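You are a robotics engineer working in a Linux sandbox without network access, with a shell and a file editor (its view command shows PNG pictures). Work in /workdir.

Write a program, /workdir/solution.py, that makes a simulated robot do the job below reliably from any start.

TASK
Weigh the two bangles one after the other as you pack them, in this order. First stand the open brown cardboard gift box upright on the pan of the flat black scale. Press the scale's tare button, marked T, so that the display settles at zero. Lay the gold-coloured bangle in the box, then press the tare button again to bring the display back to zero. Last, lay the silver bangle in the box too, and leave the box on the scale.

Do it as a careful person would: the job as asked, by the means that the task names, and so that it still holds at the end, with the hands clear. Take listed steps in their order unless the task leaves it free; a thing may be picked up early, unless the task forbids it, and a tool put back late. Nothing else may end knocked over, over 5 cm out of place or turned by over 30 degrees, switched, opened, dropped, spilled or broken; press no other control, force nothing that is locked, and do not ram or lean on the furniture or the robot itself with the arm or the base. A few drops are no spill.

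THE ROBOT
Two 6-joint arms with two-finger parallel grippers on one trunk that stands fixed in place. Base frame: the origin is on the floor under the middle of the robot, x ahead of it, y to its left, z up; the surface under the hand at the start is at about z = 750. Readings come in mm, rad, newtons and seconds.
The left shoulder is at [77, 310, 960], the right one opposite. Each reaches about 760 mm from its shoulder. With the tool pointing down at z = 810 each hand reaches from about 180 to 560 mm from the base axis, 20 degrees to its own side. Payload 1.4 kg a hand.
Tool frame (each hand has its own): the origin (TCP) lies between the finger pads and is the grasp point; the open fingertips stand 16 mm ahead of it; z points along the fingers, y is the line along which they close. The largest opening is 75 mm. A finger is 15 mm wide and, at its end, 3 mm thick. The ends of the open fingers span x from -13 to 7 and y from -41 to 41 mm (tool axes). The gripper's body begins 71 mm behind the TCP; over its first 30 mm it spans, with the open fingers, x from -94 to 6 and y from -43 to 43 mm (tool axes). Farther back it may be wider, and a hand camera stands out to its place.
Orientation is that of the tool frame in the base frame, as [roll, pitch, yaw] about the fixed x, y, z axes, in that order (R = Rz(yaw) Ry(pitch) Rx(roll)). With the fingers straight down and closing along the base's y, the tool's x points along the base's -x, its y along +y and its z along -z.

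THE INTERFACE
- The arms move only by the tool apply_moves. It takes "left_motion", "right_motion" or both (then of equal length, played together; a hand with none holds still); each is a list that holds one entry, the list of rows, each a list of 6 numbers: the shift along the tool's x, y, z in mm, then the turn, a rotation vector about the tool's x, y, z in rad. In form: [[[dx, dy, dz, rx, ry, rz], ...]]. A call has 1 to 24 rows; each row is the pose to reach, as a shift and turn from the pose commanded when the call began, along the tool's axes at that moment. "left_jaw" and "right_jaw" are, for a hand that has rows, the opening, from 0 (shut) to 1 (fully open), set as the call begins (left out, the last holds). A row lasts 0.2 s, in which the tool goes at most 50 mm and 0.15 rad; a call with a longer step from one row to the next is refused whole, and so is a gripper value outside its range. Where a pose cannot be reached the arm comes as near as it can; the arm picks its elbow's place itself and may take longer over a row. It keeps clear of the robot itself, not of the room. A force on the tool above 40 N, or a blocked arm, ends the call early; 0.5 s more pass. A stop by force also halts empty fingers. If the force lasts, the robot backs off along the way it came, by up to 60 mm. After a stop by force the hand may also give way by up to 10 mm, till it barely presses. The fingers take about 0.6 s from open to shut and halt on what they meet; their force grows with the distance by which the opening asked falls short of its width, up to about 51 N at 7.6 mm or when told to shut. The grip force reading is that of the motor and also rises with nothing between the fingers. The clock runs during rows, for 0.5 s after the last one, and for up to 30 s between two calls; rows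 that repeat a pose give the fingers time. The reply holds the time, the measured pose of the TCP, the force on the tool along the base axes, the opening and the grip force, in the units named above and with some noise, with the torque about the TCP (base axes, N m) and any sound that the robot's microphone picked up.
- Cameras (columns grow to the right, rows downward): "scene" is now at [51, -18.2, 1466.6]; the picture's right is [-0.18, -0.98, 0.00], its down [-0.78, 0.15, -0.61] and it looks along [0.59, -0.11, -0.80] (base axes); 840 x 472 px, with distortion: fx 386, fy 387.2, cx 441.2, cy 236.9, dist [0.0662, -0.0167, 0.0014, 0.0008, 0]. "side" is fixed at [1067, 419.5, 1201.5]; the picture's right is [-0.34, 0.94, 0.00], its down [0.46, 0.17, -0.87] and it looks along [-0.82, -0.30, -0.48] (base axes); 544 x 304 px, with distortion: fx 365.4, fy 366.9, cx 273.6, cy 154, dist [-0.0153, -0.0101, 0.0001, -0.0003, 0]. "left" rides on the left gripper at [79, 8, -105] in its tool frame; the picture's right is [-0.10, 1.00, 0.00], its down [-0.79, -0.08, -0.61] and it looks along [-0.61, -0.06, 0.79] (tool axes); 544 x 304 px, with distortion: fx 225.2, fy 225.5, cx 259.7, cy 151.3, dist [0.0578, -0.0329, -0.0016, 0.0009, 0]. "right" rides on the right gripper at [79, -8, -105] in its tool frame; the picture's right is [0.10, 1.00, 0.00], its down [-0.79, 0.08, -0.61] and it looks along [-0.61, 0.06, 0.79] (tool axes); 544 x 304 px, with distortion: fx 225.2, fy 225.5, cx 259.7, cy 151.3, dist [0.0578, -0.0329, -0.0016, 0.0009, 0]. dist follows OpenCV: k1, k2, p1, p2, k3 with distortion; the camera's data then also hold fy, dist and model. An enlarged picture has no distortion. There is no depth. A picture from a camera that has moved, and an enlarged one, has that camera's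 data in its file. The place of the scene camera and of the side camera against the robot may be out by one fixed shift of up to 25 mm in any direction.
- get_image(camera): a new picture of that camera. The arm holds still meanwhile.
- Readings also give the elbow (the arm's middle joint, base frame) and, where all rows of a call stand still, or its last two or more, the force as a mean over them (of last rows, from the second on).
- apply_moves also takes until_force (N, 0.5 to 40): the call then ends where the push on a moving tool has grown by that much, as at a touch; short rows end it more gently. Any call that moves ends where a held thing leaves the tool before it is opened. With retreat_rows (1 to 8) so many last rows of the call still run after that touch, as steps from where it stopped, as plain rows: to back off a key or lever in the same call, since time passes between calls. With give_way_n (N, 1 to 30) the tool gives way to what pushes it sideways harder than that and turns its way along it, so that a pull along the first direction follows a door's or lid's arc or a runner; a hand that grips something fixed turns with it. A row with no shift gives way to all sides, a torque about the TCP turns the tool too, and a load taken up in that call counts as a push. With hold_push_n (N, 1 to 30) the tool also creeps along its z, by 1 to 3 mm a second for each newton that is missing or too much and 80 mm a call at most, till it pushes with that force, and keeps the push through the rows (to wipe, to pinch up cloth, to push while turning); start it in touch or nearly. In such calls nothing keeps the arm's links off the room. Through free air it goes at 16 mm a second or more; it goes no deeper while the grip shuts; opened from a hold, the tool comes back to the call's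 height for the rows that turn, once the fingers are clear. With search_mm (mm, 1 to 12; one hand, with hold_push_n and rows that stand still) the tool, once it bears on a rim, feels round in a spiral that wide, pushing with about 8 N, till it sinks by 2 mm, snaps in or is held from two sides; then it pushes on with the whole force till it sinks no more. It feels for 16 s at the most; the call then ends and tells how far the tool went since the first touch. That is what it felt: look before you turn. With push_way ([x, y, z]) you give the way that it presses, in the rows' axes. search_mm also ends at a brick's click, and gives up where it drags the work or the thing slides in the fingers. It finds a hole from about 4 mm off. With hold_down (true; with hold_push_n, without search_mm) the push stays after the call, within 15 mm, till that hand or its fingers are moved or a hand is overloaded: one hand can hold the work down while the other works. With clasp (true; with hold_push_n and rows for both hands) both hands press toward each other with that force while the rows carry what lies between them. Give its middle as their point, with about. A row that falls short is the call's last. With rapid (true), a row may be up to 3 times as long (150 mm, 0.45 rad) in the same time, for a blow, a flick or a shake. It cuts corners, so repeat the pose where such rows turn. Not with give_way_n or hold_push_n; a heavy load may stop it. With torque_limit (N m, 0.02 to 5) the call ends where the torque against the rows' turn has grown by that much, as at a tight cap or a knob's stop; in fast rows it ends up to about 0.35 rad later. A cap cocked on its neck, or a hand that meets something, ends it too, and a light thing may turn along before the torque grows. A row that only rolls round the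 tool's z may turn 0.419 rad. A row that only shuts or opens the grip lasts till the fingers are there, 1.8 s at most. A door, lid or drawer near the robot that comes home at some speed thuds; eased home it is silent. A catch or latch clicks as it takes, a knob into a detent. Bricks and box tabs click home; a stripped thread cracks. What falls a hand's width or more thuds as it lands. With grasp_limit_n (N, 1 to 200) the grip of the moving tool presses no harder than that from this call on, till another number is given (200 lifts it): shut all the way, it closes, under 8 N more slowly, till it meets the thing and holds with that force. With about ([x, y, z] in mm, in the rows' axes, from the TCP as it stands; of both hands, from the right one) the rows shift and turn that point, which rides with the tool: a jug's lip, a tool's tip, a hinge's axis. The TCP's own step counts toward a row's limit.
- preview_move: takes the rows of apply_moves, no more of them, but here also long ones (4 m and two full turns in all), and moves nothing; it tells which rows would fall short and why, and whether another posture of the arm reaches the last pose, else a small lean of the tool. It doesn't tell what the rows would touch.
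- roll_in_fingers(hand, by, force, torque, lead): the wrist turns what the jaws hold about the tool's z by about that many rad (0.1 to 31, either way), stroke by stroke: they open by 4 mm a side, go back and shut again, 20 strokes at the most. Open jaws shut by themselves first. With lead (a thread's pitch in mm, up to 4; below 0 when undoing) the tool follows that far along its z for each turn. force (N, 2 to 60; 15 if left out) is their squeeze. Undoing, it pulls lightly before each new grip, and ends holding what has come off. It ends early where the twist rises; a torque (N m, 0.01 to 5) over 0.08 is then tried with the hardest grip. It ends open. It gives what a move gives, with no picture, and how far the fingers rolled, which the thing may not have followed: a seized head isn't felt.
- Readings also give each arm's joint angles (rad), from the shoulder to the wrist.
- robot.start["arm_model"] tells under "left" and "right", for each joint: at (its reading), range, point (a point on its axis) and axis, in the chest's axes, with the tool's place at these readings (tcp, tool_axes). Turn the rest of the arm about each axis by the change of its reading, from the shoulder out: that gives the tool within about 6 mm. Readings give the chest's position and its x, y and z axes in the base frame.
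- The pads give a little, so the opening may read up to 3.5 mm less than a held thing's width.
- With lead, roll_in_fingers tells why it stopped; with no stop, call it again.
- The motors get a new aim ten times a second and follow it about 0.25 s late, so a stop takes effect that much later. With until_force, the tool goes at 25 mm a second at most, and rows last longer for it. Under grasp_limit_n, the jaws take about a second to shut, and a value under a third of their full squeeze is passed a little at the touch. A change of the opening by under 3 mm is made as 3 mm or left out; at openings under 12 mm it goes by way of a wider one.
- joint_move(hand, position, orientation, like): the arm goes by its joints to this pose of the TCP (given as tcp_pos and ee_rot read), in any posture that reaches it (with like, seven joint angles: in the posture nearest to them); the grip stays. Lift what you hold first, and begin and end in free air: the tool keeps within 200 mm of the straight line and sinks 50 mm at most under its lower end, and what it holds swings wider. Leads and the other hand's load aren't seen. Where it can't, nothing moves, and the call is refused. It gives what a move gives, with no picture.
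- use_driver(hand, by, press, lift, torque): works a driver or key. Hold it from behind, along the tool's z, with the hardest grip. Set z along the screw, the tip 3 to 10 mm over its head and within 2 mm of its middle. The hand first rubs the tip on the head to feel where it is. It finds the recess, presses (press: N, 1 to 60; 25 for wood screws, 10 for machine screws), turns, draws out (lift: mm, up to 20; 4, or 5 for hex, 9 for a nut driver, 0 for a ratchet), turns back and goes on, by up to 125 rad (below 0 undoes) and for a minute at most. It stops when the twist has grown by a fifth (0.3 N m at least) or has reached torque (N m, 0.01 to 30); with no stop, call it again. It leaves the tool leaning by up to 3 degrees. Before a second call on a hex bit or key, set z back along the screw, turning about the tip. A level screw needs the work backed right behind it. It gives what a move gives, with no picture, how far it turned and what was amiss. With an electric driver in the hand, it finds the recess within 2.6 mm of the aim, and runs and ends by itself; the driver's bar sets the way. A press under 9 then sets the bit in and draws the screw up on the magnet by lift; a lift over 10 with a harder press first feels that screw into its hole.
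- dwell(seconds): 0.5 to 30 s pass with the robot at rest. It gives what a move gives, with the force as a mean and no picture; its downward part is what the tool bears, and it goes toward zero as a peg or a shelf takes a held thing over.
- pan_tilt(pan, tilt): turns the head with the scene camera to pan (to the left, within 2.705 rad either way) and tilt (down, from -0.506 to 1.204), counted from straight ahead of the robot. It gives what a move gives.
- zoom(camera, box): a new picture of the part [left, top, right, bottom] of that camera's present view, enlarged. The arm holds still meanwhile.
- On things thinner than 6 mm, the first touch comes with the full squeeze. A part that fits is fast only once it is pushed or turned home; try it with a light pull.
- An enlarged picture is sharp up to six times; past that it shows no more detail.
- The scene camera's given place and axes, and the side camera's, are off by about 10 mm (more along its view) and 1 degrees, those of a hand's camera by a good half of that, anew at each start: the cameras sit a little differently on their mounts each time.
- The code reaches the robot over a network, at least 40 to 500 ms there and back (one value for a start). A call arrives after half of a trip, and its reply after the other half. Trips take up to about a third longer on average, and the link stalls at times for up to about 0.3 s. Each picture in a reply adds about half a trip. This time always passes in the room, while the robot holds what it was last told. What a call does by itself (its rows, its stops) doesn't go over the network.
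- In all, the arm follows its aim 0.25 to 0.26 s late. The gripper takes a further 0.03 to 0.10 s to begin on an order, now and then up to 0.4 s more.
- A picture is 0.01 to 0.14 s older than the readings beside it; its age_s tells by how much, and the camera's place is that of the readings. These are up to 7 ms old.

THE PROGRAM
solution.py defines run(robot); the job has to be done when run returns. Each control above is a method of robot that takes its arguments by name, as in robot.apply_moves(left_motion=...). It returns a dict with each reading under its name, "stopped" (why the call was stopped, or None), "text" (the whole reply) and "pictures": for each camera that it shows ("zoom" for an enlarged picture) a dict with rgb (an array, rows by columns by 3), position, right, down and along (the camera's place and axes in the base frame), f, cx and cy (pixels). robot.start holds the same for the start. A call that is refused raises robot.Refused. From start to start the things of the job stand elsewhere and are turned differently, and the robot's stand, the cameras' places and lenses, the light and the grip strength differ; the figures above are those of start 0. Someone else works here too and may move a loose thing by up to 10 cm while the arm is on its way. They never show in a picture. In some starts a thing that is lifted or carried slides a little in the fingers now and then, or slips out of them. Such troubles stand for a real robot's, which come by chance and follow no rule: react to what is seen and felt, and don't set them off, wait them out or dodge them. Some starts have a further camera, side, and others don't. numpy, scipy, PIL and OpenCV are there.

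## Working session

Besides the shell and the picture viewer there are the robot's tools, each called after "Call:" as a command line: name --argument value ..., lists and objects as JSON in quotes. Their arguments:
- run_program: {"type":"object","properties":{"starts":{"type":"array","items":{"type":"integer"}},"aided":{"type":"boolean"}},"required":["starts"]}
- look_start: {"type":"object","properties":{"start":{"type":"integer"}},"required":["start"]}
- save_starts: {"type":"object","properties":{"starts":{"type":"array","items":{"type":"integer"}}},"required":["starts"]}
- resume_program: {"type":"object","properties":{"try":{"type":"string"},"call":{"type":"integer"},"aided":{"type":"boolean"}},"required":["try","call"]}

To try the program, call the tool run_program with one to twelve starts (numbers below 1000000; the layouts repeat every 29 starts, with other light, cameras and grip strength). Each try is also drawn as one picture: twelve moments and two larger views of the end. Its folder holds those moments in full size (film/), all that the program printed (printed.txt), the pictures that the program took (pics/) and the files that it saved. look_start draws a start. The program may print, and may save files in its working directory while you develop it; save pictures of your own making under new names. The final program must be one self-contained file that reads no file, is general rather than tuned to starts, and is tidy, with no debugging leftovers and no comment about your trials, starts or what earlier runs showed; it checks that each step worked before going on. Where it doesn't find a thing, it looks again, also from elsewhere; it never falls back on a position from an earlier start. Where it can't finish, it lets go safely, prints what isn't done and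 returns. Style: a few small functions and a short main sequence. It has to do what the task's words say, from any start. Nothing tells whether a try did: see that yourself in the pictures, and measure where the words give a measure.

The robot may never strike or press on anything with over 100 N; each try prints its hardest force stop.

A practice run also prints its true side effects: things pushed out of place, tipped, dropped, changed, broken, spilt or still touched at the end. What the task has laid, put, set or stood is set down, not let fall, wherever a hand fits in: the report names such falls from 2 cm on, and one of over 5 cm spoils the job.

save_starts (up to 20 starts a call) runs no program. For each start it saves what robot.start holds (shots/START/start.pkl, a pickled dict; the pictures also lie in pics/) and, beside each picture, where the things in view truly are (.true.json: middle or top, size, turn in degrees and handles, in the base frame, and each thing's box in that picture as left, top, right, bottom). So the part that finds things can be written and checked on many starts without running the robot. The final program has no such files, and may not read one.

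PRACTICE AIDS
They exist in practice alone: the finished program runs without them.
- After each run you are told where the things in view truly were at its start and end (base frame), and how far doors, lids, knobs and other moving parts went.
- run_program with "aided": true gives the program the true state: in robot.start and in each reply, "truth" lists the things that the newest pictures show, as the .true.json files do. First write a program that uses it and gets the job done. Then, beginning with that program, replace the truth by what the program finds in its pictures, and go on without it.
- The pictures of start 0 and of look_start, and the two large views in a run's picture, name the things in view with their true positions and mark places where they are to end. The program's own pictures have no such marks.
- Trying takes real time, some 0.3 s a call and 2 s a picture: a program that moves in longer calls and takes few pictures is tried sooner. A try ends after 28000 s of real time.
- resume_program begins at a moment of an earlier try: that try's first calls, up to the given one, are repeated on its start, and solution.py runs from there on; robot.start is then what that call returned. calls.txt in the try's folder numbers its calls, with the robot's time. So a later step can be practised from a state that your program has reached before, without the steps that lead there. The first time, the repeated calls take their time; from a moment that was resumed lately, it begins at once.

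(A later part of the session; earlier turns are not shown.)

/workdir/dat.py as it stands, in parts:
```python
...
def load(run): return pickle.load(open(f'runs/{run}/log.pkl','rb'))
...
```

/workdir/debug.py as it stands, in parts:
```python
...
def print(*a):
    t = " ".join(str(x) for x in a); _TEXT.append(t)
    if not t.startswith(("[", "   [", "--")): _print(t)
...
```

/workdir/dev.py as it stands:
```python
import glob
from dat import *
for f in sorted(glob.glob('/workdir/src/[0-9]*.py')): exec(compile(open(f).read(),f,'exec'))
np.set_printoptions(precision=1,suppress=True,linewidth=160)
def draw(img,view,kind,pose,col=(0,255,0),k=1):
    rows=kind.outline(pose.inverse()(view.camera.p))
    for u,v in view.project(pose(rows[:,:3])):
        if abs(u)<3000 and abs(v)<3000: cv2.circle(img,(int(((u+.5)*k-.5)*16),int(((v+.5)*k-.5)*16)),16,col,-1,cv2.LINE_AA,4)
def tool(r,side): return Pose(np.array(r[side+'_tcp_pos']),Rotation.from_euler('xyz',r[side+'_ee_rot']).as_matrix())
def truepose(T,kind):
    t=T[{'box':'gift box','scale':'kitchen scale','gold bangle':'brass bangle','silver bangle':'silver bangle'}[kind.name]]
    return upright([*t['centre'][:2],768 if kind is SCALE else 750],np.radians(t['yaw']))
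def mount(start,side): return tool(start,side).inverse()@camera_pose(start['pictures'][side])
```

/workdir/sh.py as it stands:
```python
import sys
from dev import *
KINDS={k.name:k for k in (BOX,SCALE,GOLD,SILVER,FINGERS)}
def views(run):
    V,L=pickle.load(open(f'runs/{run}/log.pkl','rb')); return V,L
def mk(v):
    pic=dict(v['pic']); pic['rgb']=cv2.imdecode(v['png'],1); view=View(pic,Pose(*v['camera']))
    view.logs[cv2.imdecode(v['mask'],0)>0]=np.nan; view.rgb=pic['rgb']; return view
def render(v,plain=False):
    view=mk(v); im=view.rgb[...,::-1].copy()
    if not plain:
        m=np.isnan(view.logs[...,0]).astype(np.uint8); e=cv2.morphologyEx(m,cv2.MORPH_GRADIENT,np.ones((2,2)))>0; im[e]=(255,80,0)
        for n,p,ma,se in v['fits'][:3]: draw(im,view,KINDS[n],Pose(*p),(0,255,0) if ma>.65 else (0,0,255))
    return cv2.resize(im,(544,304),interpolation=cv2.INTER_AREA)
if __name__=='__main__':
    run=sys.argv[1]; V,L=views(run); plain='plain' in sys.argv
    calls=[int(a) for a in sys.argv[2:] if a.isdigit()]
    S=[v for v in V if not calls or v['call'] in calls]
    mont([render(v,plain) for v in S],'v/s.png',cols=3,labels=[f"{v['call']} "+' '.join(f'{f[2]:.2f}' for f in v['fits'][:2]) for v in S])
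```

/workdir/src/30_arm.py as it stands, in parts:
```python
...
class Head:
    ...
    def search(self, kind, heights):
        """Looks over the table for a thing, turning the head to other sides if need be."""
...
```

View /workdir/v/s.png

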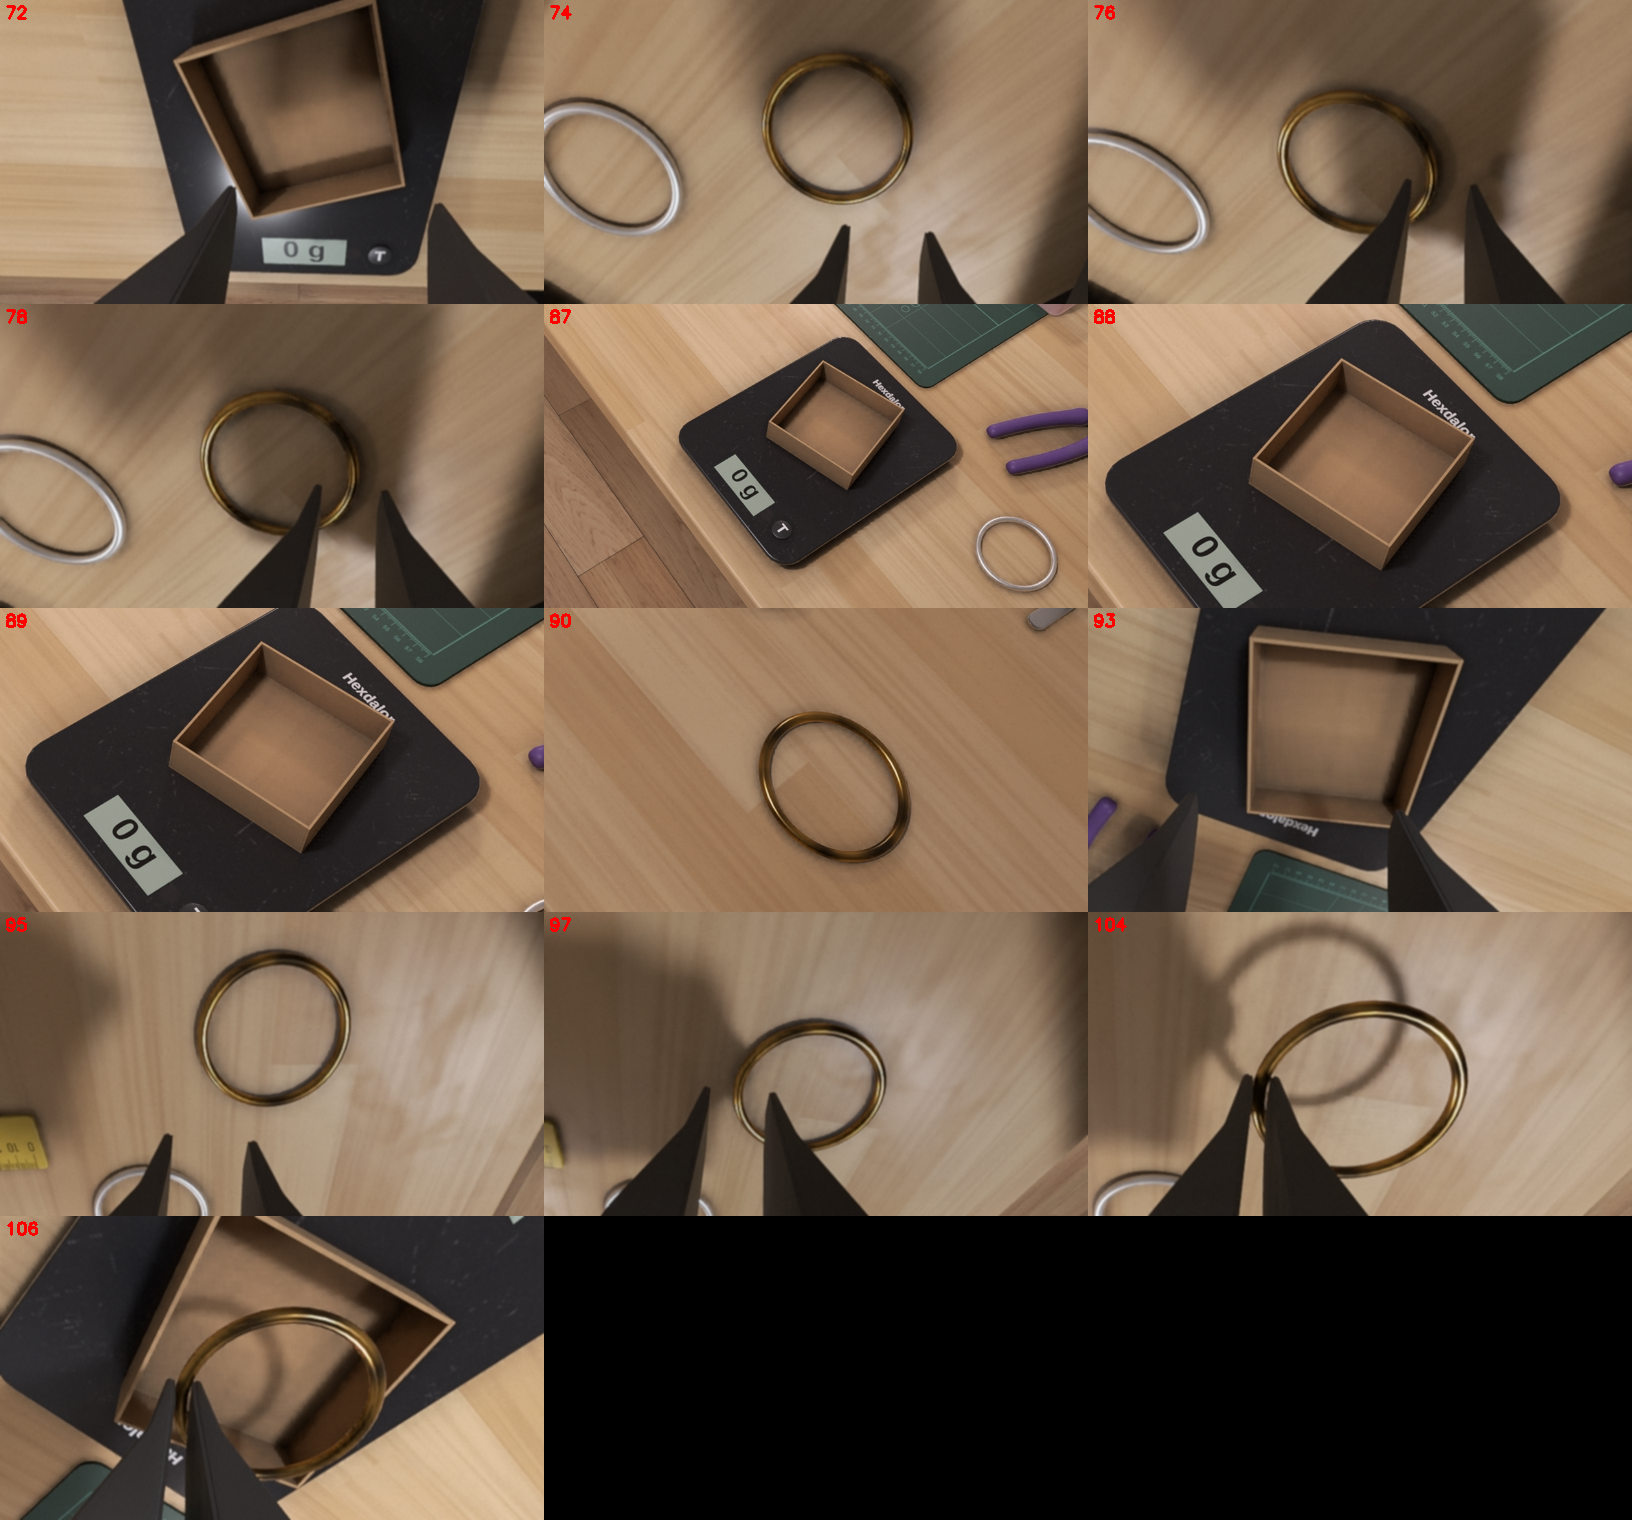

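Call:
run_program --starts '[226,229]'

```text
start 226: the program ran to its end; ended at 270 s after 154 calls; force stops 0; side effects: none; picture: runs/018_start226/film.png
truly, at the start (base frame, mm): gift box middle [776.0, 183.0, 764.0], turned -162.0 degrees; kitchen scale pan top [585.0, -20.0, 768.0], turned -135.0 degrees; kitchen scale tare button middle [473.0, 15.0, 769.0], slid to -0.0 (shut 0.0, open 2.0); brass bangle middle [357.0, -88.0, 752.0], turned -96.0 degrees; gift box top [776.0, 183.0, 751.0], turned -162.0 degrees; silver bangle middle [441.0, -237.0, 752.0], turned -64.0 degrees; kitchen scale middle [573.0, -7.0, 759.0], turned -135.0 degrees; pliers middle [630.0, -259.0, 758.0], turned -65.0 degrees; teaspoon middle [523.0, -382.0, 757.0], turned -50.0 degrees
truly, at the end (base frame, mm): gift box middle [584.0, -26.0, 782.0], turned 162.0 degrees; kitchen scale pan top [585.0, -20.0, 768.0], turned -135.0 degrees; kitchen scale tare button middle [473.0, 15.0, 769.0], slid to -0.0 (shut 0.0, open 2.0); brass bangle middle [593.0, -22.0, 772.0], turned -93.0 degrees; gift box top [584.0, -26.0, 769.0], turned 162.0 degrees; silver bangle middle [587.0, -24.0, 777.0], turned -64.0 degrees
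truly, parts that move: kitchen scale tare button slides from 0 (shut) to 2 (open) mm: -0 at the start, -0 to 2 on the way, -0 at the end; bead organiser lid turns from 0 (shut) to 110 (open) degrees: -0 at the start, -0 to -0 on the way, -0 at the end; 4 mm gold ring lid turns from 0 (shut) to 105 (open) degrees: -0 at the start, -0 to -0 on the way, -0 at the end; top right bead cabinet drawer slides from 0 (shut) to 125 (open) mm: 0 at the start, 0 to 0 on the way, 0 at the end; middle right bead cabinet drawer slides from 0 (shut) to 125 (open) mm: 0 at the start, 0 to 0 on the way, 0 at the end; middle third bead cabinet drawer slides from 0 (shut) to 125 (open) mm: 0 at the start, 0 to 0 on the way, 0 at the end; middle second bead cabinet drawer slides from 0 (shut) to 125 (open) mm: 0 at the start, 0 to 0 on the way, 0 at the end
ZERO? None 60
inside Hand gold bangle True m0.67 [ 3.5 -7.6  3.3] tilt 3.5 call 98
ZERO? None 114
inside Hand silver bangle True m1.00 [ 2.6 -3.4  4.4] tilt 2.1 call 150
Done: both bangles are weighed and lie in the box on the scale.

start 229: the program ran to its end; ended at 223 s after 148 calls; force stops 0; side effects: none; picture: runs/018_start229/film.png
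truly, at the start (base frame, mm): gift box middle [590.0, 194.0, 764.0], turned 76.0 degrees; kitchen scale pan top [479.0, -55.0, 768.0], turned -135.0 degrees; kitchen scale tare button middle [367.0, -21.0, 769.0], slid to -0.0 (shut 0.0, open 2.0); brass bangle middle [279.0, -257.0, 752.0], turned -105.0 degrees; gift box top [590.0, 194.0, 751.0], turned 76.0 degrees; silver bangle middle [392.0, -227.0, 752.0], turned -139.0 degrees; kitchen scale middle [467.0, -42.0, 759.0], turned -135.0 degrees; pliers middle [524.0, -294.0, 758.0], turned -65.0 degrees; teaspoon middle [417.0, -417.0, 757.0], turned -50.0 degrees; ruler middle [509.0, -410.0, 751.0], turned -43.0 degrees
truly, at the end (base frame, mm): gift box middle [483.0, -59.0, 782.0], turned 69.0 degrees; kitchen scale pan top [479.0, -55.0, 768.0], turned -135.0 degrees; kitchen scale tare button middle [367.0, -21.0, 769.0], slid to -0.0 (shut 0.0, open 2.0); brass bangle middle [483.0, -56.0, 772.0], turned -46.0 degrees; gift box top [483.0, -59.0, 769.0], turned 69.0 degrees; silver bangle middle [485.0, -56.0, 777.0], turned -139.0 degrees
truly, parts that move: kitchen scale tare button slides from 0 (shut) to 2 (open) mm: -0 at the start, -0 to 2 on the way, -0 at the end; bead organiser lid turns from 0 (shut) to 110 (open) degrees: -0 at the start, -0 to -0 on the way, -0 at the end; top right bead cabinet drawer slides from 0 (shut) to 125 (open) mm: 0 at the start, 0 to 0 on the way, 0 at the end; middle right bead cabinet drawer slides from 0 (shut) to 125 (open) mm: 0 at the start, 0 to 0 on the way, 0 at the end; top third bead cabinet drawer slides from 0 (shut) to 125 (open) mm: 0 at the start, 0 to 0 on the way, 0 at the end; middle third bead cabinet drawer slides from 0 (shut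) to 125 (open) mm: 0 at the start, 0 to 0 on the way, 0 at the end
inside Hand gold bangle True m0.70 [ 1.6  6.  12.2] tilt 4.6 call 92
inside Hand silver bangle True m1.00 [ 4.5 -1.9  6.3] tilt 1.3 call 144
Done: both bangles are weighed and lie in the box on the scale.
```

```bash
cd /workdir && cat > t32.py <<'E'
from sh import *
import os,re
rows=[]
for run in sorted(os.listdir('runs')):
    if run[:3] not in ('012','013','015','018'): continue
    L=dict((c,r) for c,n,r in pickle.load(open(f'runs/{run}/log.pkl','rb'))[1])
    T=open(f'runs/{run}/debug.txt').read().split('\n'); kind=None
    for i,l in enumerate(T):
        if l.startswith('-- take'): kind=l.split()[2]
        if 'grasp_limit_n' in l and kind!='box':
            c=int(re.match(r'\[(\d+)\]',l)[1]); s='left' if l.split()[1]=='l' else 'right'
            p=np.array(L[c][s+'_tcp_pos']); reach=np.hypot(p[0]-77,p[1]-(310 if s=='left' else -310))
            err=float(re.search(r'err\[([^\]]*)\]',T[i-1])[1].split()[2])
            rows.append((round(reach),run[4:],kind,err,L[c-2][s+'_force'],L[c-1][s+'_force'],L[c][s+'_force'],L[c][s+'_width']))
for r in sorted(rows)[:22]+sorted(rows)[22::8]: print(*r)
E
python3 t32.py; cp solution.py dbg_keep.py; cat > solution.py <<'E'
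def run(robot):
    s = robot.start
    print({k: v for k, v in s.items() if k.startswith("right") or k in ("stopped", "clock")})
    for k in range(2):
        r = robot.dwell(seconds=0.5)
        print({k: v for k, v in r.items() if k.startswith("right")})
E
```

```text
176 start229 gold 7.9 [-1.9, -1.7, 10.5] [-5.2, -2.1, 19.6] [-1.5, 0.5, 4.2] 5.8
201 start126 silver 5.8 [1.0, -0.8, 7.9] [-4.5, -1.7, 13.1] [-0.7, 0.8, 3.8] 5.1
205 start123 gold 5.7 [-1.2, -0.5, 6.7] [-4.1, -0.9, 12.2] [0.1, 0.9, 4.5] 5.4
226 start148 gold 4.2 [-0.5, -1.5, 3.0] [-2.6, -0.5, 10.0] [-0.2, -0.9, 3.7] 4.8
227 start148 gold 4.1 [0.4, 0.4, 3.9] [-2.8, -0.1, 9.7] [-1.1, 0.3, 5.3] 5.1
228 start142 gold 8.6 [-1.9, 0.1, 8.1] [-0.5, 0.4, 13.4] [0.8, 0.1, 4.1] 5.7
232 start122 silver 5.4 [0.7, -1.6, 3.2] [-1.8, -1.6, 8.1] [-0.5, 0.0, 1.7] 5.5
232 start169 gold 6.1 [1.6, 0.8, 4.0] [-1.0, -0.3, 8.8] [0.8, 1.7, 2.5] 4.9
234 start169 gold 6.3 [1.1, 0.7, 4.9] [-1.0, 0.0, 9.7] [-0.3, 0.5, 3.4] 5.5
254 start124 silver 5.4 [-0.6, -0.1, 4.0] [-2.5, -1.4, 9.1] [1.5, -0.3, 3.0] 5.7
255 start143 gold 4.5 [0.3, -0.6, 1.6] [-0.2, -0.7, 6.6] [-0.6, -2.2, 3.1] 3.5
260 start124 gold 4.5 [-1.5, -0.7, 2.2] [-3.1, -1.3, 7.5] [1.6, -0.7, 4.2] 4.6
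268 start137 gold 7.0 [0.5, -0.8, 4.5] [2.0, 1.5, 8.2] [0.4, 0.6, 2.3] 5.1
272 start120 silver 5.5 [0.6, -1.5, 4.8] [-4.6, 0.8, 7.4] [-1.8, -0.9, 2.3] 5.6
272 start120 silver 5.6 [-0.1, -0.2, 2.9] [-2.4, -1.1, 7.3] [-1.1, 0.0, 3.2] 5.6
278 start154 gold 5.9 [-0.8, -1.5, 5.1] [-2.7, -2.0, 10.2] [-0.7, -0.9, 2.9] 3.6
278 start154 gold 7.1 [-4.0, -0.9, 8.4] [-5.1, -3.1, 13.3] [-2.0, -1.3, 5.2] 4.1
286 start165 gold 6.7 [1.4, -1.3, 2.8] [-0.9, -0.7, 6.0] [-1.7, -0.1, 0.9] 3.9
290 start122 gold 7.7 [-4.0, -1.7, 6.0] [-2.7, -3.2, 13.2] [0.4, 0.8, 2.9] 5.7
293 start116 silver 6.1 [-5.2, -0.5, 3.1] [-0.7, 0.2, 9.9] [0.1, 0.8, 3.3] 3.8
293 start116 silver 6.5 [-3.8, 1.7, 2.8] [-0.7, -0.4, 8.9] [1.7, -1.1, 4.6] 5.6
299 start137 silver 6.6 [1.4, -1.4, 8.1] [-4.4, -1.4, 11.7] [-1.9, 0.3, 5.5] 5.7
300 start123 silver 6.3 [-0.9, -1.1, 4.0] [-0.4, -1.4, 8.6] [2.7, -0.1, 3.6] 4.8
309 start142 silver 6.2 [1.5, -1.7, 3.3] [-2.0, -0.2, 7.0] [1.1, 0.0, 3.8] 5.7
340 start148 silver 6.6 [-1.9, -0.7, 4.4] [0.2, -0.2, 7.0] [-2.5, -0.1, 3.0] 4.4
373 start170 gold 8.6 [-1.1, 2.0, 4.0] [-0.5, 1.2, 8.6] [-1.3, 1.0, 2.3] 5.3
383 start167 silver 6.0 [-1.6, 1.4, 3.9] [-2.0, 0.0, 4.5] [-1.4, 0.5, 2.2] 5.0
411 start167 gold 9.8 [2.3, -1.3, 3.3] [-6.3, 2.8, 7.6] [0.0, 0.3, 2.0] 5.8
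433 start126 gold 9.1 [-3.9, 6.0, 4.5] [-3.6, 5.4, 7.4] [-3.1, 6.6, 2.9] 3.8
539 start141 silver 10.0 [-0.5, 1.3, 2.4] [-2.2, 1.6, 5.0] [-1.2, 0.1, 2.5] 5.2
```

Call:
resume_program --try "017_start229" --call 82

```text
start 229: the program ran to its end; ended at 135 s after 2 calls; force stops 0; side effects: none; picture: runs/019_start229/film.png
truly, at the start (base frame, mm): gift box middle [590.0, 194.0, 764.0], turned 76.0 degrees; kitchen scale pan top [479.0, -55.0, 768.0], turned -135.0 degrees; kitchen scale tare button middle [367.0, -21.0, 769.0], slid to -0.0 (shut 0.0, open 2.0); brass bangle middle [279.0, -257.0, 752.0], turned -105.0 degrees; gift box top [590.0, 194.0, 751.0], turned 76.0 degrees; silver bangle middle [392.0, -227.0, 752.0], turned -139.0 degrees; kitchen scale middle [467.0, -42.0, 759.0], turned -135.0 degrees; pliers middle [524.0, -294.0, 758.0], turned -65.0 degrees; teaspoon middle [417.0, -417.0, 757.0], turned -50.0 degrees; ruler middle [509.0, -410.0, 751.0], turned -43.0 degrees
truly, at the end (base frame, mm): gift box middle [479.0, -55.0, 782.0], turned 62.0 degrees; kitchen scale pan top [479.0, -55.0, 768.0], turned -135.0 degrees; kitchen scale tare button middle [367.0, -21.0, 769.0], slid to -0.0 (shut 0.0, open 2.0); brass bangle middle [279.0, -257.0, 752.0], turned -105.0 degrees; gift box top [479.0, -55.0, 769.0], turned 62.0 degrees; silver bangle middle [392.0, -227.0, 752.0], turned -139.0 degrees; teaspoon middle [417.0, -417.0, 757.0], turned -50.0 degrees; pliers middle [524.0, -294.0, 758.0], turned -65.0 degrees; ruler middle [509.0, -410.0, 751.0], turned -43.0 degrees; kitchen scale middle [467.0, -42.0, 759.0], turned -135.0 degrees
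truly, parts that move: kitchen scale tare button slides from 0 (shut) to 2 (open) mm: -0 at the start, -0 to 0.9 on the way, -0 at the end; bead organiser lid turns from 0 (shut) to 110 (open) degrees: -0 at the start, -0 to -0 on the way, -0 at the end; top right bead cabinet drawer slides from 0 (shut) to 125 (open) mm: 0 at the start, 0 to 0 on the way, 0 at the end; middle right bead cabinet drawer slides from 0 (shut) to 125 (open) mm: 0 at the start, 0 to 0 on the way, 0 at the end; top third bead cabinet drawer slides from 0 (shut) to 125 (open) mm: 0 at the start, 0 to 0 on the way, 0 at the end; middle third bead cabinet drawer slides from 0 (shut) to 125 (open) mm: 0 at the start, 0 to 0 on the way, 0 at the end
{'stopped': None, 'clock': 133.3, 'right_tcp_pos': [241.5, -251.7, 764.6], 'right_ee_rot': [-3.133, -0.054, -1.575], 'right_force': [-2.9, 1.4, 19.9], 'right_moment': [0.15, 0.22, -0.01], 'right_width': 23.8, 'right_grasp_force': 0.4, 'right_joint angles': [0.511, 0.218, 0.0, 2.618, 0.325, 1.621, -1.054], 'right_elbow': [127.1, -261.9, 1218.0], "right joints allow a turn about the tool's z of": [1.396, -0.349]}
{'right_tcp_pos': [241.5, -251.7, 764.6], 'right_ee_rot': [-3.133, -0.054, -1.575], 'right_force': [-2.9, 0.6, 19.1], 'right_mean force': [-2.69, 0.0, 18.98], 'right_moment': [0.23, 0.23, -0.02], 'right_width': 23.8, 'right_grasp_force': 0.7, 'right_joint angles': [0.511, 0.218, 0.0, 2.618, 0.325, 1.621, -1.054], 'right_elbow': [127.1, -261.9, 1218.0]}
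{'right_tcp_pos': [241.5, -251.7, 764.6], 'right_ee_rot': [-3.133, -0.054, -1.575], 'right_force': [-2.3, 0.1, 18.5], 'right_mean force': [-2.69, -0.28, 18.81], 'right_moment': [0.16, 0.22, -0.02], 'right_width': 23.8, 'right_grasp_force': 0.5, 'right_joint angles': [0.511, 0.218, 0.0, 2.616, 0.325, 1.621, -1.054], 'right_elbow': [127.1, -261.9, 1218.0]}
```

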